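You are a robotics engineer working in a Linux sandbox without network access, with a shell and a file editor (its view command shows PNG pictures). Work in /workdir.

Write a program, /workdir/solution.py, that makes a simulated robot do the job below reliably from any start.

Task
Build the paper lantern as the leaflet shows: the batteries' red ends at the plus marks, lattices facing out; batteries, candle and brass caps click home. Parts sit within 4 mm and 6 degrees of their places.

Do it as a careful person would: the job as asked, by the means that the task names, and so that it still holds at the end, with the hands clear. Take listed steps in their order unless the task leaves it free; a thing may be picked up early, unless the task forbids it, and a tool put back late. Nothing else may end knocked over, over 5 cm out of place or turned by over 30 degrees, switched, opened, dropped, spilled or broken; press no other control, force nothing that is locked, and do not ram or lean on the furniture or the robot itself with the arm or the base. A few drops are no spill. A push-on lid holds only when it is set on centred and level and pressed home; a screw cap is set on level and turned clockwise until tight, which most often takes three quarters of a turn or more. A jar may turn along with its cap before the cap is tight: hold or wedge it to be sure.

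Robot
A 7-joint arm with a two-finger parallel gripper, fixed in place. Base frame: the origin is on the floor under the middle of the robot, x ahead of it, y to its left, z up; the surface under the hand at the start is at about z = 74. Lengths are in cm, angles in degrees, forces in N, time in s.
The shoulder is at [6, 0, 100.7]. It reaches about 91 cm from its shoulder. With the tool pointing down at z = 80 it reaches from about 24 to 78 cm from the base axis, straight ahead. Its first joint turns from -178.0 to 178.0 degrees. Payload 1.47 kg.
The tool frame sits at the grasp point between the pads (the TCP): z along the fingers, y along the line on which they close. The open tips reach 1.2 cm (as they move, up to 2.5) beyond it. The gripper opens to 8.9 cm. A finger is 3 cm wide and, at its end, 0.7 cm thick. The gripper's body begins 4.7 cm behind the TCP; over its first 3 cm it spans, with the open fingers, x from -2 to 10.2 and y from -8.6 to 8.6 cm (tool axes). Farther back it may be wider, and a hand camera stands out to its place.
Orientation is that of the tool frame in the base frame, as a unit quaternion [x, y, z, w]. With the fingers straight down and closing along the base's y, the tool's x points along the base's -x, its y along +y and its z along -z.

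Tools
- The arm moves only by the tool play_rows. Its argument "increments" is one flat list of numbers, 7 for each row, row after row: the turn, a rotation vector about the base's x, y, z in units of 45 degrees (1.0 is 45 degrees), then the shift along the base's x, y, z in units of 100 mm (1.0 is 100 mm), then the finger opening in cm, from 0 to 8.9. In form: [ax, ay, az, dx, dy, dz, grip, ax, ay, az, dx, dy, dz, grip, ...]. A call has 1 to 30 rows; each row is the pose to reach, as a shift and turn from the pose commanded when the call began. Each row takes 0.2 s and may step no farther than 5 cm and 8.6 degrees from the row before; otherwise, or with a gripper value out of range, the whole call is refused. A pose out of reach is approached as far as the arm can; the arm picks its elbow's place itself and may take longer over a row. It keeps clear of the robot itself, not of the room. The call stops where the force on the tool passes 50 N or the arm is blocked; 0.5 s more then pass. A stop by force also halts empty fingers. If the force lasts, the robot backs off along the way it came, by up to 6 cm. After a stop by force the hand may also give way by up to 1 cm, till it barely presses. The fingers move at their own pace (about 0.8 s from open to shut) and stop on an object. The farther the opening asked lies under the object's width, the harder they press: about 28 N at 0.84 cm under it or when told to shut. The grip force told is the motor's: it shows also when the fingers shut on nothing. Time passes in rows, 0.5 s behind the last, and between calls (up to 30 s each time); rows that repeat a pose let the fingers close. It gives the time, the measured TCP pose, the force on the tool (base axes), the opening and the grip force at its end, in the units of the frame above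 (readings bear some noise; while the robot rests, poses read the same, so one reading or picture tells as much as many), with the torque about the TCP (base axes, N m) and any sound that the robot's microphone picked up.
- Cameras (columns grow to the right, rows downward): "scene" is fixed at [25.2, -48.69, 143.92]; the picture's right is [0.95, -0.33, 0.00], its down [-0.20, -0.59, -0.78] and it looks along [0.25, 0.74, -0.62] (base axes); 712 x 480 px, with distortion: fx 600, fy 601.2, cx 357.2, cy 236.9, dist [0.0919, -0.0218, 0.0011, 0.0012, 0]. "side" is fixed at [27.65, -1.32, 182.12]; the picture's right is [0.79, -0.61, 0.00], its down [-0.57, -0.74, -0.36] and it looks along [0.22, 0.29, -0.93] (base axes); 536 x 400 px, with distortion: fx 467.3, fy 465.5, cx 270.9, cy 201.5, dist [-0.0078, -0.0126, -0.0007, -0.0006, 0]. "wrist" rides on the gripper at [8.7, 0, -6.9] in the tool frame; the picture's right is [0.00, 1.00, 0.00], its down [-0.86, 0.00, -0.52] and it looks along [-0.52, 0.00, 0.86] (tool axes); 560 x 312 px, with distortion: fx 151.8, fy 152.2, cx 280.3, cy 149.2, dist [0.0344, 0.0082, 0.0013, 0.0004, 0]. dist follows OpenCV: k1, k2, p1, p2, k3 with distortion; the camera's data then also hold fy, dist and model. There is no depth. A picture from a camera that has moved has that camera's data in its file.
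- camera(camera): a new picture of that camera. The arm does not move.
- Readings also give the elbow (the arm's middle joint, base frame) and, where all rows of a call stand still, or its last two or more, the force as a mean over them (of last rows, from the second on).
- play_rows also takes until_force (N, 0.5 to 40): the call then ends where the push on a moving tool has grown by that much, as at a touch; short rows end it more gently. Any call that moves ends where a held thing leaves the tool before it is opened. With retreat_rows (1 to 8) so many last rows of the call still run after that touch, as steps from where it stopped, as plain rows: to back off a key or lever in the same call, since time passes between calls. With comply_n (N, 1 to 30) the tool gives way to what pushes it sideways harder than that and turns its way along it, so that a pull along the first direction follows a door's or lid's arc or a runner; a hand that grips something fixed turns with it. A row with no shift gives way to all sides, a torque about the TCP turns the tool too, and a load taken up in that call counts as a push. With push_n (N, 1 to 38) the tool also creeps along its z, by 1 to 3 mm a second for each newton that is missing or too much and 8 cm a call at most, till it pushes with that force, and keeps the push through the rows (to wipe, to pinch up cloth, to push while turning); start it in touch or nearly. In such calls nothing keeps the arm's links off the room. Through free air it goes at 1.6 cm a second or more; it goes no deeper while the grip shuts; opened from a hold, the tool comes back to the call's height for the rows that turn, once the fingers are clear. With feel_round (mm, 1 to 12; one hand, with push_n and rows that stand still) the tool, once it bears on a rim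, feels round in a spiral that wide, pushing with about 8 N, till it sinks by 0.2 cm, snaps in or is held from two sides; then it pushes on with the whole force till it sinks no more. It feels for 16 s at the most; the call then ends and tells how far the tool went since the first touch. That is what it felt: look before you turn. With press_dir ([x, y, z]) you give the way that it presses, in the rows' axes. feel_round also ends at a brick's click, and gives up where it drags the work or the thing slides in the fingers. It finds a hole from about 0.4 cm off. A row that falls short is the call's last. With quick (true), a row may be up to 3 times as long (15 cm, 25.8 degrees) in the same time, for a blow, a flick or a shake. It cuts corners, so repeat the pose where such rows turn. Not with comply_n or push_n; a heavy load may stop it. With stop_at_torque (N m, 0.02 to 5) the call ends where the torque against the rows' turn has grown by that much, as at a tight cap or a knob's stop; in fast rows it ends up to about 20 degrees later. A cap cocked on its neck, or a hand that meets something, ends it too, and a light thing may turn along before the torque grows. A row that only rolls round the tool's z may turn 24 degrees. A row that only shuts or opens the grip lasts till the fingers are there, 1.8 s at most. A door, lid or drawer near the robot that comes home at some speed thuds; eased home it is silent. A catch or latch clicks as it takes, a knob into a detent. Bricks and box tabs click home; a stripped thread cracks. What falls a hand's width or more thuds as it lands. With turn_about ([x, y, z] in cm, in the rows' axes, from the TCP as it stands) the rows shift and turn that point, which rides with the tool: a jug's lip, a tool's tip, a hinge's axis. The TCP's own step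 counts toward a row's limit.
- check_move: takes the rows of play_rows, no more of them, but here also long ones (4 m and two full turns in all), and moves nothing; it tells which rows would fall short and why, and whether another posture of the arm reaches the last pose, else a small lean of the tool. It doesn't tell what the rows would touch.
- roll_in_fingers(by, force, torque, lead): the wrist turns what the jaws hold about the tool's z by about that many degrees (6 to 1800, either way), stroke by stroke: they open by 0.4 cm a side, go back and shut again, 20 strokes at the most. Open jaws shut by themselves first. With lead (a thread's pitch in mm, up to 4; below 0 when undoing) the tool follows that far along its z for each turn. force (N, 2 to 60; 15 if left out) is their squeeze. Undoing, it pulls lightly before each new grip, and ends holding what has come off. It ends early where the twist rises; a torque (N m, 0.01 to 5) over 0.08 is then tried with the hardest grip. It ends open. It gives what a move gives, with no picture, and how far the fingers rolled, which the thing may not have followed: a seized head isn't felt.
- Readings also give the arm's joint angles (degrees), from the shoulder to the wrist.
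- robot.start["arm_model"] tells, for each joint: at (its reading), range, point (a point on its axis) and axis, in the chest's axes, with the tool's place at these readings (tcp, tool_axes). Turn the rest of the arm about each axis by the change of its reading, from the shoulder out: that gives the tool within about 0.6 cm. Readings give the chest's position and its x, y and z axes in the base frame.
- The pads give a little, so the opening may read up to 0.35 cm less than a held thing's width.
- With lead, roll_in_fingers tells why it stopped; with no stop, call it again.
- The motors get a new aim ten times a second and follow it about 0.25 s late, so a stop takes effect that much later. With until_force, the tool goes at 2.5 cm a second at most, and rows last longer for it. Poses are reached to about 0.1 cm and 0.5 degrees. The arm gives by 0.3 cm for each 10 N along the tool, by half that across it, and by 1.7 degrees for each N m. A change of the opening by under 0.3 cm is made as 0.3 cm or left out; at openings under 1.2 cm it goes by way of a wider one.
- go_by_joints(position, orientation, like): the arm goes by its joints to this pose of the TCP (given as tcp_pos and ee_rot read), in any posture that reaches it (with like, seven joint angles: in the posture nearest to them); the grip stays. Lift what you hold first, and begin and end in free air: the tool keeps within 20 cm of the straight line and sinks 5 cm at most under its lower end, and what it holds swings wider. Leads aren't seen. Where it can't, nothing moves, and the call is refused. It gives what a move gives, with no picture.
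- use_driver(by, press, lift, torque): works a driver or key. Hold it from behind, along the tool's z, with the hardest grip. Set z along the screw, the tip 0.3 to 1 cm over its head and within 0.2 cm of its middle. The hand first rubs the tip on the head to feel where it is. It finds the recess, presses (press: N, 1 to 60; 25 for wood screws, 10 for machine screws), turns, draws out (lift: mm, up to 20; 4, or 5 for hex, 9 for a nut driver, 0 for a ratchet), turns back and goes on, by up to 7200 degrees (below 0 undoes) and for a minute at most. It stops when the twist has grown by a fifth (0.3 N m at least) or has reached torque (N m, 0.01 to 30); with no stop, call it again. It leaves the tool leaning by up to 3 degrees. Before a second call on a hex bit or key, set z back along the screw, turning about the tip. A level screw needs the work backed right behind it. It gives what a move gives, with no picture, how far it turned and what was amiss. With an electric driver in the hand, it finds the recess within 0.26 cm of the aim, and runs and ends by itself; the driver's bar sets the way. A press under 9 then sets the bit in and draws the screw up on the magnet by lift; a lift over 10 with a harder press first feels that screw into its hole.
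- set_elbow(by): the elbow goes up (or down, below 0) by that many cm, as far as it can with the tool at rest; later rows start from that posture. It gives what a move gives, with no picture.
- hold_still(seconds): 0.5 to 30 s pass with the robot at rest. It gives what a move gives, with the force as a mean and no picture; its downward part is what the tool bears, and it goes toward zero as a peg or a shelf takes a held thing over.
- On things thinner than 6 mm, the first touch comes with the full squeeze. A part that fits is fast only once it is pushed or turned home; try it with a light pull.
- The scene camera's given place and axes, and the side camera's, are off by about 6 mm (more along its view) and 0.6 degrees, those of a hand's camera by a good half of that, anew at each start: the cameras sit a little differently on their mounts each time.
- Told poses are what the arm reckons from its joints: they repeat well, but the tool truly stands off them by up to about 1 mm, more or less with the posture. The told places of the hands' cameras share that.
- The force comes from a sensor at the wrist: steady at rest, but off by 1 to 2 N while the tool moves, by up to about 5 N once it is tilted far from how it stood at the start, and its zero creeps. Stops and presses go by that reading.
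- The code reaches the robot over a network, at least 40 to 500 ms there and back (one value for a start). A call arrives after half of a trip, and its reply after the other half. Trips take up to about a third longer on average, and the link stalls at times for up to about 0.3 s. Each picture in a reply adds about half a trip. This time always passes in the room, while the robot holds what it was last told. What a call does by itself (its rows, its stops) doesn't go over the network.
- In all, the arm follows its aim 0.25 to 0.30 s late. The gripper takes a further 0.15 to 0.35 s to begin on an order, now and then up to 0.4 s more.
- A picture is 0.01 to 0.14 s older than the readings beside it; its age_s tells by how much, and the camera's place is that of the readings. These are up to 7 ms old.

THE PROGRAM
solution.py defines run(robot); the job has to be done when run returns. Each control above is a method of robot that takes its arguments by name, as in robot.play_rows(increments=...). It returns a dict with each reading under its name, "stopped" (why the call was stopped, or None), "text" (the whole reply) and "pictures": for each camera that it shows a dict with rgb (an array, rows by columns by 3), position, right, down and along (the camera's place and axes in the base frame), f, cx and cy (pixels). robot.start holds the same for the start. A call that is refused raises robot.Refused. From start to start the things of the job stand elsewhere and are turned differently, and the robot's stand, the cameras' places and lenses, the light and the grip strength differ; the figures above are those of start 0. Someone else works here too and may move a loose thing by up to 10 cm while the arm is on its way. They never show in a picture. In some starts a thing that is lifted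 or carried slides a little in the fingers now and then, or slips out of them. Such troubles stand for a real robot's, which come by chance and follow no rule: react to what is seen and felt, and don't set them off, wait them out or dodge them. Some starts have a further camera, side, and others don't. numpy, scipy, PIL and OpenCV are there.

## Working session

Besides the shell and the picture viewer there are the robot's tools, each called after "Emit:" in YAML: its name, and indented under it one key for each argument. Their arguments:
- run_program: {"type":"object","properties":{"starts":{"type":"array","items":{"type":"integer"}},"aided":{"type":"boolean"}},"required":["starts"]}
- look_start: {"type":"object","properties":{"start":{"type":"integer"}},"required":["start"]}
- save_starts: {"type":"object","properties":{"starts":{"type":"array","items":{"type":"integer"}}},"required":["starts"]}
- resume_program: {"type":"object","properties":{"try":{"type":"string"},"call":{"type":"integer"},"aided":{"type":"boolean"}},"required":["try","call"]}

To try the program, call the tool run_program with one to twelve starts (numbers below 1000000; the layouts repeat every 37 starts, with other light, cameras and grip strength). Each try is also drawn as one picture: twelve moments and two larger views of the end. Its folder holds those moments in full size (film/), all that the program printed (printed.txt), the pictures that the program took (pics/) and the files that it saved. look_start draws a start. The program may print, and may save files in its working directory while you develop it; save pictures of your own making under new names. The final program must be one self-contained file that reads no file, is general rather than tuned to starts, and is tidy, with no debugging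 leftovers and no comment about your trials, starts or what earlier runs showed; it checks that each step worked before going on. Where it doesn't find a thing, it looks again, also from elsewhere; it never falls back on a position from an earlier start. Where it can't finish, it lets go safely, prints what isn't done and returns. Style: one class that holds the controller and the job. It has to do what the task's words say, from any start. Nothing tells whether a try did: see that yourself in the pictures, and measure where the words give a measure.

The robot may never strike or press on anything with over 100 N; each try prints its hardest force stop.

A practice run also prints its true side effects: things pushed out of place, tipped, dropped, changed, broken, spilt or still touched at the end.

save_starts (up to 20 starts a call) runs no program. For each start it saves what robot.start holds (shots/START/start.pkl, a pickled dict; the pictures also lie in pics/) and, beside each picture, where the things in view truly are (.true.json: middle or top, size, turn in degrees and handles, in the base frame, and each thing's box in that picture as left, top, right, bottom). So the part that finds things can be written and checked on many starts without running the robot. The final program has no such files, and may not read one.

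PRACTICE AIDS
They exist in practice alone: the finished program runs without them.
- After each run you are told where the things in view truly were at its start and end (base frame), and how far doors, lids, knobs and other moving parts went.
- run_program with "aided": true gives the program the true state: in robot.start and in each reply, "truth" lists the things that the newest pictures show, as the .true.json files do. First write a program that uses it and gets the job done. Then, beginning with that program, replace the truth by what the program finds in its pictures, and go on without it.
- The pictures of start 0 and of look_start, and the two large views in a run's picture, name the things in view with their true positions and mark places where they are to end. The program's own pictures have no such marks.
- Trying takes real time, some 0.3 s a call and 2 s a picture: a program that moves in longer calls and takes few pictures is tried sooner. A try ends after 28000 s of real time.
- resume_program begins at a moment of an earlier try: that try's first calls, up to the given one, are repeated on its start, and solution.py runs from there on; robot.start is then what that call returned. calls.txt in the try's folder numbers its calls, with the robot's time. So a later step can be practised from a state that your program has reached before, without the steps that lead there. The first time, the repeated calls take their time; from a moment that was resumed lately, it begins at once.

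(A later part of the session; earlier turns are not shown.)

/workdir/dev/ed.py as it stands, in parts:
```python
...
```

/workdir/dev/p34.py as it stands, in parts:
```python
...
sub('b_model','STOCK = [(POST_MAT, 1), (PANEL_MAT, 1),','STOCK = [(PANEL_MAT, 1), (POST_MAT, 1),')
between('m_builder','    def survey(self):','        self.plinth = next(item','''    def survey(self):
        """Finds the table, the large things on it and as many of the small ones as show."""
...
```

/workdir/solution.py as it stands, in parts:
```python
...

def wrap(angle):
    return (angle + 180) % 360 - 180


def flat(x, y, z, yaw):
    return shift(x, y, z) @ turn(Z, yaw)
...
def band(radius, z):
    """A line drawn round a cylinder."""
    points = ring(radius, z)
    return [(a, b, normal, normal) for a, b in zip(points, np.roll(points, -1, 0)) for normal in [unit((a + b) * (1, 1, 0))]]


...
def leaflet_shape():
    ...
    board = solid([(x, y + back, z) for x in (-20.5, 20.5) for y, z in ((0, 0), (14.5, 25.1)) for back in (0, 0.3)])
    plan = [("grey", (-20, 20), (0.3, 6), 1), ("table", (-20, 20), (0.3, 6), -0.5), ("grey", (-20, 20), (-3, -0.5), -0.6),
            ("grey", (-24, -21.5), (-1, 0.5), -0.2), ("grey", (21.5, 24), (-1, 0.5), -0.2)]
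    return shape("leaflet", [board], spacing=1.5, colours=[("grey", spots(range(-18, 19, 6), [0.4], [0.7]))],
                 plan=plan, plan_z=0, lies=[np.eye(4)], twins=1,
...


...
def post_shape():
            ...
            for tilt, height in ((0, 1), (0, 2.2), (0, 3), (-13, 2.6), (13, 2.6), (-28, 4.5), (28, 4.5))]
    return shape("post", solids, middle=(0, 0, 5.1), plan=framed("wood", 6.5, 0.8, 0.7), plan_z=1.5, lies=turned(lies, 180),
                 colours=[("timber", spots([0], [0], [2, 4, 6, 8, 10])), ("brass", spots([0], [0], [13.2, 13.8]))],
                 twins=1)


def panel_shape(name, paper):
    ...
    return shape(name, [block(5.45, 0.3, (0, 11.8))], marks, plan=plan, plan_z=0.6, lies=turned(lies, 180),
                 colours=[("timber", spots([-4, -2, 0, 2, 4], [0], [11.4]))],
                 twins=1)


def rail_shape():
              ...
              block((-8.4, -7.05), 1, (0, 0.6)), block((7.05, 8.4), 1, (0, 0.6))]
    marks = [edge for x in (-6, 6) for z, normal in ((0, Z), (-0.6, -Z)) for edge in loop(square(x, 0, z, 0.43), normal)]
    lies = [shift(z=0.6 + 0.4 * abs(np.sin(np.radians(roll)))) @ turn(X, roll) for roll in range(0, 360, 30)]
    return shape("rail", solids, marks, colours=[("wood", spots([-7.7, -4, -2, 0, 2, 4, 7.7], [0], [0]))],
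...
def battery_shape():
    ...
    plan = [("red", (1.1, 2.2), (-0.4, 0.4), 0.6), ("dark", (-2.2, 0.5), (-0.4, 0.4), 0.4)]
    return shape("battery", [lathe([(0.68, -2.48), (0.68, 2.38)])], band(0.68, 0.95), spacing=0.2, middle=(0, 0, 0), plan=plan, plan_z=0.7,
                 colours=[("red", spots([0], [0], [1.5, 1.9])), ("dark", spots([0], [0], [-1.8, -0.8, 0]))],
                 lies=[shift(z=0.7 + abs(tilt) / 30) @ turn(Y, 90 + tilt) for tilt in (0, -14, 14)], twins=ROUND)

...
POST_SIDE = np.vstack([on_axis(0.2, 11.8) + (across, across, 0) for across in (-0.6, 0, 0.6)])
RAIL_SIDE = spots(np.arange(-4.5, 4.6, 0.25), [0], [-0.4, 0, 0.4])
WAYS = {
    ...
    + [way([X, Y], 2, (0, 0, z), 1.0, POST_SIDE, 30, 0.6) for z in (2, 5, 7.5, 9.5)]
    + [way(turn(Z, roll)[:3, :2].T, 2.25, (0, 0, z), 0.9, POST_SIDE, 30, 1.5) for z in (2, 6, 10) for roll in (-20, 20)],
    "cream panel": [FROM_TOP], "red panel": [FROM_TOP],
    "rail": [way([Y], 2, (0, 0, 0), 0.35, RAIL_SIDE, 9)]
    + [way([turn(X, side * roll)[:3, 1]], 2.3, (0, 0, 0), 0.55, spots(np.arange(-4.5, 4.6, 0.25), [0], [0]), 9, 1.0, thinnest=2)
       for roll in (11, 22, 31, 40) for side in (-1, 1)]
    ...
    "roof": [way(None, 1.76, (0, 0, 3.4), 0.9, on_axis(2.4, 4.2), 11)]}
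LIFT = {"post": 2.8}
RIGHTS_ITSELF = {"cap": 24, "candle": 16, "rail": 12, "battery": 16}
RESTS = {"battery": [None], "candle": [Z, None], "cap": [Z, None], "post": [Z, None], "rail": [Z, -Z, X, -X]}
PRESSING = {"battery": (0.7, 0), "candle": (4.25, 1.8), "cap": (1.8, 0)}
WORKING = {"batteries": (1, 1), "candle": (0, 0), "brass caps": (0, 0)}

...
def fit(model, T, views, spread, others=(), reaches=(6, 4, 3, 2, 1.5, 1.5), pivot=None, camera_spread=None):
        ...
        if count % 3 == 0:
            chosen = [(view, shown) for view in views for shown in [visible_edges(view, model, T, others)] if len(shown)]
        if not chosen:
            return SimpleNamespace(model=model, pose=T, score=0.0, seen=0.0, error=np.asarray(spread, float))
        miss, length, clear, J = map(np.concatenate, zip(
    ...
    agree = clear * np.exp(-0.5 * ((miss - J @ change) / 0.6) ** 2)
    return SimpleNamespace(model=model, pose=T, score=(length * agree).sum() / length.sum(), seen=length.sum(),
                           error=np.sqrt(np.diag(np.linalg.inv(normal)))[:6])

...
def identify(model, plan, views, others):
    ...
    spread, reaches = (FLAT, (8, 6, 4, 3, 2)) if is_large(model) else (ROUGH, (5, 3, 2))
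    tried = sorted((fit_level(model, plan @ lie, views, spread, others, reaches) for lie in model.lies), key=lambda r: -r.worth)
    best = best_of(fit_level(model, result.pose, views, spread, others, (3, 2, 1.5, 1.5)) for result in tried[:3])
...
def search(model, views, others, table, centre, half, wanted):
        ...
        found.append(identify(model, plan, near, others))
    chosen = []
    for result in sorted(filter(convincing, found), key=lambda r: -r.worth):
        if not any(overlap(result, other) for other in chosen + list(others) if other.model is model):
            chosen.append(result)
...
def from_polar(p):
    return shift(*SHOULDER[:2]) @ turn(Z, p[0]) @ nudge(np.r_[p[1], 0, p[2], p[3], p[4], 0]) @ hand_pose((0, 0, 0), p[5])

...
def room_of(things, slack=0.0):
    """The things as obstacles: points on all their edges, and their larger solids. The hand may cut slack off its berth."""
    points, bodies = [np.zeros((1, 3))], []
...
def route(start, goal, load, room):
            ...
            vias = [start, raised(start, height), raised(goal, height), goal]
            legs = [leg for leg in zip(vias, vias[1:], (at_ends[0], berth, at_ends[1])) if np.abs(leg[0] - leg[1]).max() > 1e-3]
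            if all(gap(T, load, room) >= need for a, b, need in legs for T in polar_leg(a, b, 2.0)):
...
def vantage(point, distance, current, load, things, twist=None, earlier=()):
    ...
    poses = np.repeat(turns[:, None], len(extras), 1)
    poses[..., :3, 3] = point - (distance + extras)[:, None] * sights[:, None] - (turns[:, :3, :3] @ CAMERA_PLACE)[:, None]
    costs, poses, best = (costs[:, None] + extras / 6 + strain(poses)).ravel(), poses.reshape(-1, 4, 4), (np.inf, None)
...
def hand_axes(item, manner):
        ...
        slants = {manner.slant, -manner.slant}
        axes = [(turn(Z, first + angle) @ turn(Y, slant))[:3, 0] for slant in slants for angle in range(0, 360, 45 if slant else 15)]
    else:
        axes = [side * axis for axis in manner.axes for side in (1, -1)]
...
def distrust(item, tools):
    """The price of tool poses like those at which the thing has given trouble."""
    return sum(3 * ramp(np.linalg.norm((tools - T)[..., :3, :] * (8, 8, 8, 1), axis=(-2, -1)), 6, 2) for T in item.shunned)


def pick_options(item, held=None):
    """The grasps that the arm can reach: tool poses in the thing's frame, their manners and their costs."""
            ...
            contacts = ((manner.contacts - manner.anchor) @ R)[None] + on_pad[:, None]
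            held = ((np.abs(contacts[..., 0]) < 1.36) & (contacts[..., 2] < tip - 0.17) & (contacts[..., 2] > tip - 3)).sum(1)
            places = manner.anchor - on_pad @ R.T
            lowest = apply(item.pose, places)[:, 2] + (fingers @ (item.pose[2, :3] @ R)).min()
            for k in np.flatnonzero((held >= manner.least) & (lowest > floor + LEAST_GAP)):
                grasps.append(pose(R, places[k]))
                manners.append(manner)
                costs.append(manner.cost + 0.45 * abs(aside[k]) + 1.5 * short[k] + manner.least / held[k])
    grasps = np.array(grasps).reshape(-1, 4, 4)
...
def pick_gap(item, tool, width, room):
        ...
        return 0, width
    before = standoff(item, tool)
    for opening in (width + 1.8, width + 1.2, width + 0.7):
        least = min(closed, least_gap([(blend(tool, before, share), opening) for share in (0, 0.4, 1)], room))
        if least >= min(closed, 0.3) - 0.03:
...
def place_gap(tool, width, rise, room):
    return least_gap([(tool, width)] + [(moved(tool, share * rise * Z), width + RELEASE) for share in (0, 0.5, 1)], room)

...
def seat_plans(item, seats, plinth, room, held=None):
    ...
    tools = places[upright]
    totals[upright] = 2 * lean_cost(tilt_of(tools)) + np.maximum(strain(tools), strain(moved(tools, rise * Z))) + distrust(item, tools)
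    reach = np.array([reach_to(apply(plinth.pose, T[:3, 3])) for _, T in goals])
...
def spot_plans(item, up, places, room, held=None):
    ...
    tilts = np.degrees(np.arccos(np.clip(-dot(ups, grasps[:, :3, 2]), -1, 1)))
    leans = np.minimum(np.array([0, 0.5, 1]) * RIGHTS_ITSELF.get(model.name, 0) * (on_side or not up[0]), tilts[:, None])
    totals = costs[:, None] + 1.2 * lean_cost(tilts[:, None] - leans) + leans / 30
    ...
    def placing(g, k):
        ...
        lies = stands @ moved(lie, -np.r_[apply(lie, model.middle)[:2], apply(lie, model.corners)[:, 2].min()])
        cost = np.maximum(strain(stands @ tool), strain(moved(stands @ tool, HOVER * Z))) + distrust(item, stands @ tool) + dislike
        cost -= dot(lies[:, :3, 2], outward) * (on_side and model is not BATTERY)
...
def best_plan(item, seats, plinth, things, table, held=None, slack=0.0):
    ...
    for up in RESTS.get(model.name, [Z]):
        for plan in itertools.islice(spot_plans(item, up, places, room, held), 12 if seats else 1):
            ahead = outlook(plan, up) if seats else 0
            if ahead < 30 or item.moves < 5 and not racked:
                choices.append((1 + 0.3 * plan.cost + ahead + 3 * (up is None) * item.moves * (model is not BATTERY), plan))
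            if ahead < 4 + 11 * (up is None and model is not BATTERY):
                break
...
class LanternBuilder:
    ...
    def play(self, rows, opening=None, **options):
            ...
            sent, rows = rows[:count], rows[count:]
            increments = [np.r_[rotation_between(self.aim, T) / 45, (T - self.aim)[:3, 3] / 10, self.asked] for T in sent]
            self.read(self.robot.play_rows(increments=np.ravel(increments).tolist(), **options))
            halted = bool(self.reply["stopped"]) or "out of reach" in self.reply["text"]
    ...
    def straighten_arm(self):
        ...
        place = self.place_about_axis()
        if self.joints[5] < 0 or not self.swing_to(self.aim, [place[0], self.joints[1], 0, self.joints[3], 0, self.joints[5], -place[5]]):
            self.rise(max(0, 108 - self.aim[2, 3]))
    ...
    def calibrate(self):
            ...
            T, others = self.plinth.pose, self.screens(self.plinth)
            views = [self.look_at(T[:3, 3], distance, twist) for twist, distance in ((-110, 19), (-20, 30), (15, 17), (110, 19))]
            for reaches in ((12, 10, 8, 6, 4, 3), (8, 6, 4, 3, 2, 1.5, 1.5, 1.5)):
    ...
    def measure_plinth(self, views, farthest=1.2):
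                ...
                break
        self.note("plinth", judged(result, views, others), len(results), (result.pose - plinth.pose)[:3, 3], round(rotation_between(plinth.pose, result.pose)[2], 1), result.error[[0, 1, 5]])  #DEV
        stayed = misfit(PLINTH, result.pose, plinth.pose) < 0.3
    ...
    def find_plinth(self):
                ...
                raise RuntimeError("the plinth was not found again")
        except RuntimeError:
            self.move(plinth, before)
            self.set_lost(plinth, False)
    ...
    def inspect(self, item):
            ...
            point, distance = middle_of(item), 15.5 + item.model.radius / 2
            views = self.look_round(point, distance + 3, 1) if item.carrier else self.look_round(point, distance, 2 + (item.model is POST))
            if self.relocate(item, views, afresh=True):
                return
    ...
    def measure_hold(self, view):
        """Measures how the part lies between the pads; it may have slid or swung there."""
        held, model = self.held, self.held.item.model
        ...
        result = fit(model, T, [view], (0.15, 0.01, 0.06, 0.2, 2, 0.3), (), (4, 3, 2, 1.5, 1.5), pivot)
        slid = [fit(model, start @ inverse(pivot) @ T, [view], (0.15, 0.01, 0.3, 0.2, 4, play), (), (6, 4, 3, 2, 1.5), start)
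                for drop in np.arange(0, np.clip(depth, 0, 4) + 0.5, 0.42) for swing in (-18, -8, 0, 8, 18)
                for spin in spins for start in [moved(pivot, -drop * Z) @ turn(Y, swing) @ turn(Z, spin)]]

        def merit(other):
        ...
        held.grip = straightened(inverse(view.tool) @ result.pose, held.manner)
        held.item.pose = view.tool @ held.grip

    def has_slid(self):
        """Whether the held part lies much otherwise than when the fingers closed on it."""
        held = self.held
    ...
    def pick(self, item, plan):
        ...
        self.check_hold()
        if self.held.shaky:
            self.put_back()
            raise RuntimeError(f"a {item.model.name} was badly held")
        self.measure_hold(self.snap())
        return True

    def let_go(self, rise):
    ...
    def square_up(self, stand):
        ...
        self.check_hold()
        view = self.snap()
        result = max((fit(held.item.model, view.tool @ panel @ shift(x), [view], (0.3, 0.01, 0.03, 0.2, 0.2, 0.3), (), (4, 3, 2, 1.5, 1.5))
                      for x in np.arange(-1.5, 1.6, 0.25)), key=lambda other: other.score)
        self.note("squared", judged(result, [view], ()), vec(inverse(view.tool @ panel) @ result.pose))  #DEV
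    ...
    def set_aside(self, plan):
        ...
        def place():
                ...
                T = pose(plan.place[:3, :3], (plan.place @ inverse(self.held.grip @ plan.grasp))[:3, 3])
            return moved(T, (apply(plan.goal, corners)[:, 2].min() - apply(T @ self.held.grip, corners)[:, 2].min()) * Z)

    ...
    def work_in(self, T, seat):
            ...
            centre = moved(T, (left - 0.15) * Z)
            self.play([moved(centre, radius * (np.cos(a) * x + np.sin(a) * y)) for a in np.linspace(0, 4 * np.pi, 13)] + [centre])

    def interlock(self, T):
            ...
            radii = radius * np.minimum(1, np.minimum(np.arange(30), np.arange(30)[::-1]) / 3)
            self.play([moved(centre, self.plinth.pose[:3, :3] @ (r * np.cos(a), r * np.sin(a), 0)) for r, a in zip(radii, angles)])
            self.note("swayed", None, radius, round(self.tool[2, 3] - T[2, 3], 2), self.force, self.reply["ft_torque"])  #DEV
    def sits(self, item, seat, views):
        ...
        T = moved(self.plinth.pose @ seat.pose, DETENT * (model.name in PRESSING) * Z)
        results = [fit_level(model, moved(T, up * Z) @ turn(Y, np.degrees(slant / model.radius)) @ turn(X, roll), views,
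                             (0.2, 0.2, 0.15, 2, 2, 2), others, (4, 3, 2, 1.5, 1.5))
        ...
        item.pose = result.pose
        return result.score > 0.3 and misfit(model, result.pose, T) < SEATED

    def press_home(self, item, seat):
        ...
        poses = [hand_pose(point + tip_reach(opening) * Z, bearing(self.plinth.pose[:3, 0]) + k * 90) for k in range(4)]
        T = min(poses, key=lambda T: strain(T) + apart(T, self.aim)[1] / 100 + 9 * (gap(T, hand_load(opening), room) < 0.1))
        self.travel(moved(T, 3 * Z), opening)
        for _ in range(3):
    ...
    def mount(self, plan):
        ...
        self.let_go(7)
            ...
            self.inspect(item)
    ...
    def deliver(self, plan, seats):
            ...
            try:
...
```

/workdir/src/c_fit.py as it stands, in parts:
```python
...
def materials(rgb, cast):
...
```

```bash
cd /workdir && cat > dev/p35.py <<'E'
from ed import *
sub('m_builder','''            except RuntimeError as trouble:
                self.note("MISHAP", None, trouble)  #DEV''','''            except RuntimeError:
                self.note("MISHAP", None, __import__("sys").exc_info()[1])  #DEV''')
sub('m_builder','''                    except RuntimeError as trouble:
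                        self.note("TROUBLE", None, trouble)  #DEV''','''                    except RuntimeError:
                        self.note("TROUBLE", None, __import__("sys").exc_info()[1])  #DEV''')
sub('m_builder','''        """Measures how the part lies between the pads; it may have slid or swung there."""''',
'''        """Measures how the part lies between the pads, where it may have slid or swung; gives the fit."""''')
sub('m_builder','''        held.item.pose = view.tool @ held.grip

''','''        held.item.pose = view.tool @ held.grip
        return judged(result, [view], ())

''')
sub('m_builder','''        if self.held.shaky:
            self.put_back()
            raise RuntimeError(f"a {item.model.name} was badly held")
        self.measure_hold(self.snap())
        return True
''','''        seen = self.measure_hold(self.snap())
        if self.held.shaky or seen.score < 0.4 and seen.colour < 0.1:
            self.held.grip = grip
            self.put_back()
            raise RuntimeError(f"a {item.model.name} was badly held")
        return True
''')
sub('m_builder','return result.score > 0.3 and misfit(model, result.pose, T) < SEATED','return result.score > 0.3 and result.colour > 0.25 and misfit(model, result.pose, T) < SEATED')
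E
cd dev && python p35.py && cd .. && python build.py final && cat > dev/lint.py <<'E'
import ast,re,collections
s=open('/workdir/solution.py').read(); t=ast.parse(s)
names=collections.Counter(re.findall(r'[A-Za-z_]\w*',s))
for n in ast.walk(t):
    if isinstance(n,ast.FunctionDef) and names[n.name]<2: print('unused def',n.name)
    if isinstance(n,ast.Name) and isinstance(n.ctx,ast.Store) and names[n.id]<2: print('unused name',n.id)
    if isinstance(n,ast.keyword) and n.arg and names[n.arg]<2: print('single kw',n.arg,end='; ')
    if isinstance(n,ast.Attribute) and isinstance(n.ctx,ast.Store) and len(re.findall(r'\.'+n.attr+r'\b',s))<2: print('unused attr',n.attr)
for f in ast.walk(t):
    if isinstance(f,ast.FunctionDef):
        st={n.id for n in ast.walk(f) if isinstance(n,ast.Name) and isinstance(n.ctx,ast.Store)}|{a.arg for a in f.args.args}
        ld={n.id for n in ast.walk(f) if isinstance(n,ast.Name) and isinstance(n.ctx,ast.Load)}
        if st-ld-{'_','self'}: print('unused local',f.name,st-ld)
print()
kw={k.arg for n in ast.walk(t) if isinstance(n,ast.Call) and getattr(n.func,'id','') in('SimpleNamespace','shape') for k in n.keywords}
print('fields never read',[k for k in kw if k and not re.search(r'[."]'+k+r'\b',s)])
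for i,l in enumerate(s.split('\n'),1):
    if len(l)>120: print(i,len(l),l.strip()[:60])
E
python dev/lint.py | cut -c1-400
```

```text
2144 lines
unused def wrap
unused def __init__
single kw return_index; single kw borderMode; single kw endpoint; single kw reverse; single kw borderType; single kw orientation; 
fields never read ['error', 'spacing', 'plain']
148 125 return [(a, b, normal, normal) for a, b in zip(points, np.ro
305 122 plan = [("grey", (-20, 20), (0.3, 6), 1), ("table", (-20, 20
336 124 return shape("post", solids, middle=(0, 0, 5.1), plan=framed
357 121 marks = [edge for x in (-6, 6) for z, normal in ((0, Z), (-0
379 139 return shape("battery", [lathe([(0.68, -2.48), (0.68, 2.38)]
460 121 + [way(turn(Z, roll)[:3, :2].T, 2.25, (0, 0, z), 0.9, POST_S
463 128 + [way([turn(X, side * roll)[:3, 1]], 2.3, (0, 0, 0), 0.55, 
507 130 red, yellow, light = np.float32(every - (*white, np.median((
652 121 chosen = [(view, shown) for view in views for shown in [visi
905 128 tried = sorted((fit_level(model, plan @ lie, views, spread, 
1009 121 return shift(*SHOULDER[:2]) @ turn(Z, p[0]) @ nudge(np.r_[p[
1038 124 """The things as obstacles: points on all their edges, and t
1084 128 legs = [leg for leg in zip(vias, vias[1:], (at_ends[0], bert
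1112 123 poses[..., :3, 3] = point - (distance + extras)[:, None] * s
1137 133 axes = [(turn(Z, first + angle) @ turn(Y, slant))[:3, 0] for
1150 123 return sum(3 * ramp(np.linalg.norm((tools - T)[..., :3, :] *
1166 126 held = ((np.abs(contacts[..., 0]) < 1.36) & (contacts[..., 2
1224 121 return least_gap([(tool, width)] + [(moved(tool, share * ris
1257 135 totals[upright] = 2 * lean_cost(tilt_of(tools)) + np.maximum
1290 141 if clear[k] > min(item.model.radius, 3) + 0.8 and 30 < radiu
1304 121 leans = np.minimum(np.array([0, 0.5, 1]) * RIGHTS_ITSELF.get
1323 131 cost = np.maximum(strain(stands @ tool), strain(moved(stands
1364 124 choices.append((1 + 0.3 * plan.cost + ahead + 3 * (up is Non
1417 122 increments = [np.r_[rotation_between(self.aim, T) / 45, (T -
1484 138 if self.joints[5] < 0 or not self.swing_to(self.aim, [place[
1602 129 views = [self.look_at(T[:3, 3], distance, twist) for twist, 
1727 139 views = self.look_round(point, distance + 3, 1) if item.carr
1752 125 slid = [fit(model, start @ inverse(pivot) @ T, [view], (0.15
1786 130 self.play(straight_leg(before, tool @ shift(z=-0.6), 0.4) + 
1841 139 result = max((fit(held.item.model, view.tool @ panel @ shift
1854 121 return moved(T, (apply(plan.goal, corners)[:, 2].min() - app
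1927 130 self.play([moved(centre, radius * (np.cos(a) * x + np.sin(a)
1942 131 self.play([moved(centre, self.plinth.pose[:3, :3] @ (r * np.
1951 125 for up, slant, roll in ((0, 0, 0), (0.6, 0, 0), (0.3, 0.4, 0
1962 124 T = min(poses, key=lambda T: strain(T) + apart(T, self.aim)[
2026 140 if not self.sits(item, seat, [self.snap()]) and not self.sit
2104 148 near = [other for other in self.others(item) if other.carrie
2106 121 for other in sorted(near, key=lambda other: np.linalg.norm(m
```

```bash
cd /workdir && cat > dev/p36.py <<'E'
from ed import *
A,B,C,D,P,M='a_geom','b_model','c_fit','d_find','e_plan','m_builder'
sub(A,'''def wrap(angle):
    return (angle + 180) % 360 - 180


''','')
sub(A,'''    points = ring(radius, z)
    return [(a, b, normal, normal) for a, b in zip(points, np.roll(points, -1, 0)) for normal in [unit((a + b) * (1, 1, 0))]]''',
'''    starts = ring(radius, z)
    ends = np.roll(starts, -1, 0)
    normals = unit((starts + ends) * (1, 1, 0))
    return list(zip(starts, ends, normals, normals))''')
sub(B,'''    plan = [("grey", (-20, 20), (0.3, 6), 1), ("table", (-20, 20), (0.3, 6), -0.5), ("grey", (-20, 20), (-3, -0.5), -0.6),
            ("grey", (-24, -21.5), (-1, 0.5), -0.2), ("grey", (21.5, 24), (-1, 0.5), -0.2)]''',
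'''    plan = [("grey", (-20, 20), (0.3, 6), 1), ("table", (-20, 20), (0.3, 6), -0.5),
            ("grey", (-20, 20), (-3, -0.5), -0.6), ("grey", (-24, -21.5), (-1, 0.5), -0.2),
            ("grey", (21.5, 24), (-1, 0.5), -0.2)]''')
sub(B,'''    return shape("post", solids, middle=(0, 0, 5.1), plan=framed("wood", 6.5, 0.8, 0.7), plan_z=1.5, lies=turned(lies, 180),
                 colours=[("timber", spots([0], [0], [2, 4, 6, 8, 10])), ("brass", spots([0], [0], [13.2, 13.8]))],
                 twins=1)''','''    return shape("post", solids, middle=(0, 0, 5.1), plan=framed("wood", 6.5, 0.8, 0.7), plan_z=1.5,
                 colours=[("timber", spots([0], [0], [2, 4, 6, 8, 10])), ("brass", spots([0], [0], [13.2, 13.8]))],
                 lies=turned(lies, 180), twins=1)''')
sub(B,'''[11.4]))],
                 twins=1)''','''[11.4]))], twins=1)''')
sub(B,'''    marks = [edge for x in (-6, 6) for z, normal in ((0, Z), (-0.6, -Z)) for edge in loop(square(x, 0, z, 0.43), normal)]''',
'''    marks = [edge for x in (-6, 6) for z, normal in ((0, Z), (-0.6, -Z))
             for edge in loop(square(x, 0, z, 0.43), normal)]''')
sub(B,'''band(0.68, 0.95), spacing=0.2, middle=(0, 0, 0), plan=plan, plan_z=0.7,
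''','''band(0.68, 0.95), spacing=0.2, middle=(0, 0, 0),
                 plan=plan, plan_z=0.7,
''')
sub(B,'''POST_SIDE, 30, 1.5) for z in (2, 6, 10) for roll in (-20, 20)],''','''POST_SIDE, 30, 1.5)
       for z in (2, 6, 10) for roll in (-20, 20)],''')
sub(B,'''0.55, spots(np.arange(-4.5, 4.6, 0.25), [0], [0]), 9, 1.0, thinnest=2)''','''0.55, RAIL_AXIS, 9, 1.0, thinnest=2)''')
sub(B,'''RAIL_SIDE = spots(np.arange(-4.5, 4.6, 0.25), [0], [-0.4, 0, 0.4])''','''RAIL_AXIS = spots(np.arange(-4.5, 4.6, 0.25), [0], [0])
RAIL_SIDE = spots(RAIL_AXIS[:, 0], [0], [-0.4, 0, 0.4])''')
sub(B,'''LIFT = {"post": 2.8}
RIGHTS_ITSELF''','''# How far a part is lifted straight up to be clear of its holder.
LIFT = {"post": 2.8}
# From what lean a part that is let go falls back onto its base.
RIGHTS_ITSELF''')
sub(B,'''RESTS = {''','''# The axis that points up when a part is set aside; None lays it on its side.
RESTS = {''')
sub(B,'''PRESSING = {''','''# For parts that click: the height at which the fingers press, and their opening.
PRESSING = {''')
sub(B,'''WORKING = {''','''# The least and the most rounds of working a part into its seat.
WORKING = {''')
sub(C,'''    red, yellow, light = np.float32(every - (*white, np.median((board if len(board) > 300 else bright)[:, 2]))).transpose(2, 0, 1)''',
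'''    level = np.median((board if len(board) > 300 else bright)[:, 2])
    red, yellow, light = np.float32(every - (*white, level)).transpose(2, 0, 1)''')
sub(C,'''            chosen = [(view, shown) for view in views for shown in [visible_edges(view, model, T, others)] if len(shown)]''',
'''            chosen = [(view, visible_edges(view, model, T, others)) for view in views]
            chosen = [(view, shown) for view, shown in chosen if len(shown)]''')
sub(C,''', seen=0.0, error=np.asarray(spread, float))''',''', seen=0.0)''')
sub(C,'''seen=length.sum(),
                           error=np.sqrt(np.diag(np.linalg.inv(normal)))[:6])''','''seen=length.sum())''')
sub(M,''', result.error[[0, 1, 5]])  #DEV''',''')  #DEV''')
sub(D,'''    tried = sorted((fit_level(model, plan @ lie, views, spread, others, reaches) for lie in model.lies), key=lambda r: -r.worth)''',
'''    tried = [fit_level(model, plan @ lie, views, spread, others, reaches) for lie in model.lies]
    tried.sort(key=lambda result: -result.worth)''')
sub(P,'''    return shift(*SHOULDER[:2]) @ turn(Z, p[0]) @ nudge(np.r_[p[1], 0, p[2], p[3], p[4], 0]) @ hand_pose((0, 0, 0), p[5])''',
'''    swung = nudge(np.r_[p[1], 0, p[2], p[3], p[4], 0]) @ hand_pose((0, 0, 0), p[5])
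    return shift(*SHOULDER[:2]) @ turn(Z, p[0]) @ swung''')
sub(P,'''    """The things as obstacles: points on all their edges, and their larger solids. The hand may cut slack off its berth."""''',
'''    """The things as obstacles: points on their edges, and their larger solids. slack narrows the hand's berth."""''')
sub(P,'''            legs = [leg for leg in zip(vias, vias[1:], (at_ends[0], berth, at_ends[1])) if np.abs(leg[0] - leg[1]).max() > 1e-3]''',
'''            legs = [(a, b, need) for a, b, need in zip(vias, vias[1:], (at_ends[0], berth, at_ends[1]))
                    if np.abs(a - b).max() > 1e-3]''')
sub(P,'''    poses[..., :3, 3] = point - (distance + extras)[:, None] * sights[:, None] - (turns[:, :3, :3] @ CAMERA_PLACE)[:, None]''',
'''    eyes = point - (distance + extras)[:, None] * sights[:, None]
    poses[..., :3, 3] = eyes - (turns[:, :3, :3] @ CAMERA_PLACE)[:, None]''')
sub(P,'''[:3, 0] for slant in slants for angle in range(0, 360, 45 if slant else 15)]''','''[:3, 0]
                for slant in slants for angle in range(0, 360, 45 if slant else 15)]''')
sub(P,'''    return sum(3 * ramp(np.linalg.norm((tools - T)[..., :3, :] * (8, 8, 8, 1), axis=(-2, -1)), 6, 2) for T in item.shunned)''',
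'''    distances = [np.linalg.norm((tools - T)[..., :3, :] * (8, 8, 8, 1), axis=(-2, -1)) for T in item.shunned]
    return sum(3 * ramp(distance, 6, 2) for distance in distances)''')
sub(P,'''            held = ((np.abs(contacts[..., 0]) < 1.36) & (contacts[..., 2] < tip - 0.17) & (contacts[..., 2] > tip - 3)).sum(1)''',
'''            behind = tip - contacts[..., 2]
            touching = ((np.abs(contacts[..., 0]) < 1.36) & (behind > 0.17) & (behind < 3)).sum(1)''')
sub(P,'(held >= manner.least)','(touching >= manner.least)'); sub(P,'manner.least / held[k]','manner.least / touching[k]')
sub(P,'''    return least_gap([(tool, width)] + [(moved(tool, share * rise * Z), width + RELEASE) for share in (0, 0.5, 1)], room)''',
'''    leaving = [(moved(tool, share * rise * Z), width + RELEASE) for share in (0, 0.5, 1)]
    return least_gap([(tool, width)] + leaving, room)''')
sub(P,'''    totals[upright] = 2 * lean_cost(tilt_of(tools)) + np.maximum(strain(tools), strain(moved(tools, rise * Z))) + distrust(item, tools)''',
'''    totals[upright] = 2 * lean_cost(tilt_of(tools)) + placing_cost(item, tools, rise)''')
sub(P,'''        cost = np.maximum(strain(stands @ tool), strain(moved(stands @ tool, HOVER * Z))) + distrust(item, stands @ tool) + dislike''',
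'''        cost = placing_cost(item, stands @ tool, HOVER) + dislike''')
sub(P,'''def pick_options(''','''def placing_cost(item, tools, rise):
    """The price of letting a thing go at these tool poses and rising from there."""
    return np.maximum(strain(tools), strain(moved(tools, rise * Z))) + distrust(item, tools)


def pick_options(''')
sub(P,'''    chosen = []
    for k in np.argsort(cost):
        if clear[k] > min(item.model.radius, 3) + 0.8 and 30 < radius[k] < 66 and all(np.linalg.norm(grid[k] - spot) > 5 for spot in chosen):''',
'''    usable = (clear > min(item.model.radius, 3) + 0.8) & (radius > 30) & (radius < 66)
    chosen = []
    for k in np.argsort(cost):
        if usable[k] and all(np.linalg.norm(grid[k] - spot) > 5 for spot in chosen):''')
sub(P,'''    leans = np.minimum(np.array([0, 0.5, 1]) * RIGHTS_ITSELF.get(model.name, 0) * (on_side or not up[0]), tilts[:, None])''',
'''    most = RIGHTS_ITSELF.get(model.name, 0) if on_side or not up[0] else 0
    leans = np.minimum(np.array([0, 0.5, 1]) * most, tilts[:, None])''')
sub(P,'''        for plan in itertools.islice(spot_plans(item, up, places, room, held), 12 if seats else 1):''','''        laid_down = up is None and model is not BATTERY
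        for plan in itertools.islice(spot_plans(item, up, places, room, held), 12 if seats else 1):''')
sub(P,'''3 * (up is None) * item.moves * (model is not BATTERY), plan))''','''3 * item.moves * laid_down, plan))''')
sub(P,'''if ahead < 4 + 11 * (up is None and model is not BATTERY):''','''if ahead < 4 + 11 * laid_down:''')
sub(M,'''(T - self.aim)[:3, 3] / 10, self.asked] for T in sent]''','''(T - self.aim)[:3, 3] / 10, self.asked]
                          for T in sent]''')
sub(M,'''        if self.joints[5] < 0 or not self.swing_to(self.aim, [place[0], self.joints[1], 0, self.joints[3], 0, self.joints[5], -place[5]]):''',
'''        posture = [place[0], self.joints[1], 0, self.joints[3], 0, self.joints[5], -place[5]]
        if self.joints[5] < 0 or not self.swing_to(self.aim, posture):''')
sub(M,'''distance, twist) for twist, distance in ((-110, 19), (-20, 30), (15, 17), (110, 19))]''','''distance, twist)
                     for twist, distance in ((-110, 19), (-20, 30), (15, 17), (110, 19))]''')
sub(M,'''            views = self.look_round(point, distance + 3, 1) if item.carrier else self.look_round(point, distance, 2 + (item.model is POST))
''','''            if item.carrier:
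                views = self.look_round(point, distance + 3, 1)
            else:
                views = self.look_round(point, distance, 3 if item.model is POST else 2)
''')
sub(M,'''        slid = [fit(model, start @ inverse(pivot) @ T, [view], (0.15, 0.01, 0.3, 0.2, 4, play), (), (6, 4, 3, 2, 1.5), start)
                for drop in np.arange(0, np.clip(depth, 0, 4) + 0.5, 0.42) for swing in (-18, -8, 0, 8, 18)
                for spin in spins for start in [moved(pivot, -drop * Z) @ turn(Y, swing) @ turn(Z, spin)]]
''','''        starts = [moved(pivot, -drop * Z) @ turn(Y, swing) @ turn(Z, spin)
                  for drop in np.arange(0, np.clip(depth, 0, 4) + 0.5, 0.42)
                  for swing in (-18, -8, 0, 8, 18) for spin in spins]
        spread = (0.15, 0.01, 0.3, 0.2, 4, play)
        slid = [fit(model, start @ inverse(pivot) @ T, [view], spread, (), (6, 4, 3, 2, 1.5), start)
                for start in starts]
''')
sub(M,'''        before = standoff(item, tool)
        self.line(before)
        self.play(straight_leg(before, tool @ shift(z=-0.6), 0.4) + straight_leg(tool @ shift(z=-0.6), tool, 0.15), until_force=5)''',
'''        before, close = standoff(item, tool), tool @ shift(z=-0.6)
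        self.line(before)
        self.play(straight_leg(before, close, 0.4) + straight_leg(close, tool, 0.15), until_force=5)''')
sub(M,'''        view = self.snap()
        result = max((fit(held.item.model, view.tool @ panel @ shift(x), [view], (0.3, 0.01, 0.03, 0.2, 0.2, 0.3), (), (4, 3, 2, 1.5, 1.5))''',
'''        view, spread = self.snap(), (0.3, 0.01, 0.03, 0.2, 0.2, 0.3)
        result = max((fit(held.item.model, view.tool @ panel @ shift(x), [view], spread, (), (4, 3, 2, 1.5, 1.5))''')
sub(M,'''            return moved(T, (apply(plan.goal, corners)[:, 2].min() - apply(T @ self.held.grip, corners)[:, 2].min()) * Z)''',
'''            ground, lowest = (apply(at, corners)[:, 2].min() for at in (plan.goal, T @ self.held.grip))
            return moved(T, (ground - lowest) * Z)''')
sub(M,'''            self.play([moved(centre, radius * (np.cos(a) * x + np.sin(a) * y)) for a in np.linspace(0, 4 * np.pi, 13)] + [centre])''',
'''            circles = [moved(centre, radius * (np.cos(a) * x + np.sin(a) * y)) for a in np.linspace(0, 4 * np.pi, 13)]
            self.play(circles + [centre])''')
sub(M,'''            self.play([moved(centre, self.plinth.pose[:3, :3] @ (r * np.cos(a), r * np.sin(a), 0)) for r, a in zip(radii, angles)])''',
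'''            circles = np.c_[radii * np.cos(angles), radii * np.sin(angles), np.zeros(30)]
            self.play([moved(centre, self.plinth.pose[:3, :3] @ offset) for offset in circles])''')
sub(M,'''        results = [fit_level(model, moved(T, up * Z)''','''        guesses = ((0, 0, 0), (0.6, 0, 0), (0.3, 0.4, 0), (0.3, -0.4, 0), (0.4, 0, 9), (0.4, 0, -9))
        results = [fit_level(model, moved(T, up * Z)''')
sub(M,'''(4, 3, 2, 1.5, 1.5))
                   for up, slant, roll in ((0, 0, 0), (0.6, 0, 0), (0.3, 0.4, 0), (0.3, -0.4, 0), (0.4, 0, 9), (0.4, 0, -9))]''',
'''(4, 3, 2, 1.5, 1.5)) for up, slant, roll in guesses]''')
sub(M,'''        T = min(poses, key=lambda T: strain(T) + apart(T, self.aim)[1] / 100 + 9 * (gap(T, hand_load(opening), room) < 0.1))''',
'''        T = min(poses, key=lambda T: strain(T) + apart(T, self.aim)[1] / 100
                + 9 * (gap(T, hand_load(opening), room) < LEAST_GAP))''')
sub(M,'''        if not self.sits(item, seat, [self.snap()]) and not self.sits(item, seat, self.look_round(middle_of(item), 18 + item.model.radius)):''',
'''        if not (self.sits(item, seat, [self.snap()])
                or self.sits(item, seat, self.look_round(middle_of(item), 18 + item.model.radius))):''')
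between(M,'        near = [other for other in self.others(item) if other.carrier','            if best_plan(item, seats, self.plinth, self.others(other)','''        def distance(other):
            return np.linalg.norm(middle_of(other) - middle_of(item))

        near = [other for other in self.others(item)
                if other.carrier is not self.plinth and not is_large(other.model) and other.model not in PANELS
                and distance(other) < 9 + other.model.radius + item.model.radius]
        for other in sorted(near, key=distance) if seats else ():
''')
sub(M,'''                self.mount(plan) if plan.seat else self.set_aside(plan)
''','''                if plan.seat:
                    self.mount(plan)
                else:
                    self.set_aside(plan)
''')
E
rm -rf src_031b; cp -r src src_031b; cd dev && python p36.py && cd .. && python build.py final && python dev/lint.py | cut -c1-400; sed -n '/^WORKSPACE/,/^class/p' solution.py; grep -n "^[A-Z_, ]* = " solution.py | sed -n 1,60p | cut -c1-110
```

```text
2189 lines
unused def __init__
single kw return_index; single kw borderMode; single kw endpoint; single kw reverse; single kw borderType; single kw orientation; 
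fields never read ['spacing', 'plain']
WORKSPACE = (40, 10), 75
SWEEPS = ((44, 114, (75, 35, -5, -45)), (52, 110, (95, 55, 15, -25, -65)), (38, 112, (85, 60, 30, 0, -30, -55)))
GIVE = 0.015
DETENT = 0.2
SEATED = 0.45
SWAYS = (0.6, 0.9, 1.1, 1.1, 1.3, 1.1, 1.3, 1.1)
ACROSS = (0, 0.09, -0.09, 0, 0.18, -0.18, 0.05, -0.05, 0.27, -0.27)
SEARCH_PATTERN = [(0, 0)] + [(r * np.cos(a), r * np.sin(a)) for r, count in ((0.15, 6), (0.3, 10))
                             for a in np.arange(count) * 2 * np.pi / count]


class LanternBuilder:
17:X, Y, Z = np.eye(3)
29:    T = np.eye(4)
68:    T = nudge(np.r_[0, 0, 0, share * rotation_between(A, B)]) @ A
217:CAMERA_PLACE = np.array([8.7, 0, -6.9])
218:SIGHT = unit([-0.38, 0, 0.92])
219:WIDEST = 8.9
220:HAND_BODY = [
225:HAND_CAMERA = [
228:FINGER_CACHE = {}
259:ROUND = 24
260:TABLE = 74.0
261:MAT_TOP = TABLE + 0.8
262:CORNERS = [(6, 6), (-6, 6), (-6, -6), (6, -6)]
400:POST_ROW = (-9.5, -3, 3.5, 10)
401:POST_MAT, PANEL_MAT, LEAFLET = post_mat_shape(), panel_mat_shape(), leaflet_shape()
402:PLINTH, POST, RAIL, ROOF = plinth_shape(), post_shape(), rail_shape(), roof_shape()
403:CREAM_PANEL, RED_PANEL = PANELS = panel_shape("cream panel", "cream"), panel_shape("red panel", "red")
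404:BATTERY, CANDLE, CAP = battery_shape(), candle_shape(), cap_shape()
405:RACKED = {
409:STOCK = [(PANEL_MAT, 1), (POST_MAT, 1), (LEAFLET, 1), (PLINTH, 1), (ROOF, 1), (RAIL, 4), (CANDLE, 1), (BAT
450:FROM_TOP = way([Y], 0.6, (0, 0, 9.8), 2.5, spots(np.arange(-5, 5.1, 0.25), [0], [9.5, 10, 11.5]), 14)
451:POST_SIDE = np.vstack([on_axis(0.2, 11.8) + (across, across, 0) for across in (-0.6, 0, 0.6)])
452:RAIL_AXIS = spots(np.arange(-4.5, 4.6, 0.25), [0], [0])
453:RAIL_SIDE = spots(RAIL_AXIS[:, 0], [0], [-0.4, 0, 0.4])
454:WAYS = {
472:LIFT = {"post": 2.8}
474:RIGHTS_ITSELF = {"cap": 24, "candle": 16, "rail": 12, "battery": 16}
476:RESTS = {"battery": [None], "candle": [Z, None], "cap": [Z, None], "post": [Z, None], "rail": [Z, -Z, X, -
478:PRESSING = {"battery": (0.7, 0), "candle": (4.25, 1.8), "cap": (1.8, 0)}
480:WORKING = {"batteries": (1, 1), "candle": (0, 0), "brass caps": (0, 0)}
485:TABLE_HUE = np.array([0.27, 0.37])
612:CONTRAST = np.array([[0.3, 0.5, 0.2], [0.9, -0.9, 0], [0.3, 0.4, -0.7]], np.float32).T
673:        T = pivot @ on_pivot
699:MAP_SCALE = 3
700:ROUGH, LOOSE, RESTING = (0.7, 0.7, 0.4, 10, 10, 15), (0.4, 0.4, 0.3, 5, 5, 6), (0.4, 0.4, 0.02, 0.4, 0.4, 
701:FLAT, IN_RACK = (2, 2, 0.05, 0.2, 0.2, 5), (0.3, 0.3, 0.04, 1.5, 1.5, 2)
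702:NUMBERS = itertools.count()
721:    R = T[:3, :3].T @ reference[:3, :3]
962:SHOULDER = np.array([6, 0, 100.7])
963:UPPER_ARM, FOREARM, WRIST_OFFSET, WRIST_RADIUS, HAND_LENGTH = 29.8, 35.1, 7.6, 7.0, 24.7
1101:OUTLOOKS = spots(range(-135, 136, 15), (-15, 0, 15, 30, 45, 60), (0, -25, 25))
1102:OUTLOOK_TURNS = np.array([hand_pose((0, 0, 0), heading, pitch) for heading, pitch, _ in OUTLOOKS])
1103:OUTLOOK_SIGHTS = np.array([SIGHT * np.cos(a) + Y * np.sin(a) for a in np.radians(OUTLOOKS[:, 2])])
1135:LEAST_GAP = 0.1
1136:RELEASE = 0.7
1137:HOVER = 3.0
1138:PAD_PLACES = np.array([(aside, short) for aside in (0, -0.6, 0.6, -1.1, 1.1, -1.9, 1.9, -3, 3)
1398:WORKSPACE = (40, 10), 75
1399:SWEEPS = ((44, 114, (75, 35, -5, -45)), (52, 110, (95, 55, 15, -25, -65)), (38, 112, (85, 60, 30, 0, -30,
1400:GIVE = 0.015
1401:DETENT = 0.2
1402:SEATED = 0.45
1403:SWAYS = (0.6, 0.9, 1.1, 1.1, 1.3, 1.1, 1.3, 1.1)
1404:ACROSS = (0, 0.09, -0.09, 0, 0.18, -0.18, 0.05, -0.05, 0.27, -0.27)
1405:SEARCH_PATTERN = [(0, 0)] + [(r * np.cos(a), r * np.sin(a)) for r, count in ((0.15, 6), (0.3, 10))
1589:            T = from_polar((azimuth, radius, height, 0, -20, 0))
1631:                T = fit(PLINTH, on_table(PLINTH, T), views, (1, 1, 0.03, 0.1, 0.1, 3), others, reaches,
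1884:            T = plan.goal @ inverse(self.held.grip)
1886:                T = pose(plan.place[:3, :3], (plan.place @ inverse(self.held.grip @ plan.grasp))[:3, 3])
1911:            T = moved(seat_tool, (*offset, 0))
```

```bash
cd /workdir && cat > dev/p37.py <<'E'
from ed import *
A,B,C,D,P,M='a_geom','b_model','c_fit','d_find','e_plan','m_builder'
between(M,'WORKSPACE = ','\n\nclass ','''# The middle and half the width of the area that is searched.
WORKSPACE = (40, 10), 75
# Radius, height and azimuths of the rounds of first pictures.
SWEEPS = ((44, 114, (75, 35, -5, -45)), (52, 110, (95, 55, 15, -25, -65)), (38, 112, (85, 60, 30, 0, -30, -55)))
# How far the arm yields sideways for each newton.
GIVE = 0.015
# How high a part stands over its seat before it clicks, and how far a seated part may seem to be off.
DETENT, SEATED = 0.2, 0.45
# The offsets that are tried in turn: for rails on their pins, for panels at their grooves, for all other parts.
SWAYS = (0.6, 0.9, 1.1, 1.1, 1.3, 1.1, 1.3, 1.1)
ACROSS = (0, 0.09, -0.09, 0, 0.18, -0.18, 0.05, -0.05, 0.27, -0.27)
SEARCH_PATTERN = [(0, 0)] + [(r * np.cos(a), r * np.sin(a)) for r, count in ((0.15, 6), (0.3, 10))
                             for a in np.arange(count) * 2 * np.pi / count]
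''')
sub(C,'TABLE_HUE = ','# How much redder and yellower than grey the table top is.\nTABLE_HUE = ')
sub(D,'MAP_SCALE = 3\n','# Cells per cm in the maps of the table.\nMAP_SCALE = 3\n# How far a pose may be off, along and about three axes, in the different kinds of fit.\n')
sub(P,'OUTLOOKS = spots(range','# Heading and pitch of the hand, and how far to the side the camera looks.\nOUTLOOKS = spots(range')
sub(P,'LEAST_GAP = 0.1\nRELEASE = 0.7\nHOVER = 3.0\n','''# The least clearance, how much the fingers open to let go, and the height at which a part waits over its place.
LEAST_GAP, RELEASE, HOVER = 0.1, 0.7, 3.0
# Where on the pads a part may be held: aside from their middle, and short of the best depth.
''')
E
cd dev && python p37.py && cd .. && python build.py final && python dev/lint.py | cut -c1-200 && sed -n 10,22p dev/t39.py | head -5 && (cd dev && timeout 500 python t39.py 2>&1 | tail -5); python build.py; rm -rf src_032; cp -r src src_032
```

```text
2197 lines
unused def __init__
single kw return_index; single kw borderMode; single kw endpoint; single kw reverse; single kw borderType; single kw orientation; 
fields never read ['spacing', 'plain']
    res=[]
    for name,seats in leaflet_steps():
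        m=seats[0].model
        while seats:
            loose=[t for t in b.things if t.model is m and t.carrier is not pl]
Traceback (most recent call last):
  File "/workdir/dev/t39.py", line 3, in <module>
    rng=np.random.default_rng(int(sys.argv[1]))
                                  ~~~~~~~~^^^
IndexError: list index out of range
2310 lines
```

```bash
cd /workdir/dev && cat t39.py | head -12; timeout 280 python t39.py 5 2>&1 | tail -6 | cut -c1-200
```

```text
"perturbed layouts: t39.py SEED RUN..."
exec(open('/workdir/dev/t16.py').read())
rng=np.random.default_rng(int(sys.argv[1]))
for run in sys.argv[2:]:
    n=min(int(f.split('_')[-1][:-4]) for f in glob.glob(rundir(run)+'/ck_*')); b=ck(run,n); pl=b.plinth
    d=np.r_[rng.uniform(-2,3,2),0]*(int(sys.argv[1])>0)
    for t in b.things: t.pose=moved(t.pose,d)
    b.table=b.table+d[:2].astype(np.float32)
    if int(sys.argv[1]): pl.pose=pl.pose@turn(Z,90*rng.integers(4)+rng.uniform(-12,12))
    res=[]
    for name,seats in leaflet_steps():
        m=seats[0].model
```

```bash
cd /workdir/dev && timeout 400 python t39.py 0 031_start72 031_start77 031_start80 2>&1 | tail -6 | cut -c1-250
```

```text
start72 r35 
start77 r55 post r79 seat5.8(38/38)
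start80 r32 
```

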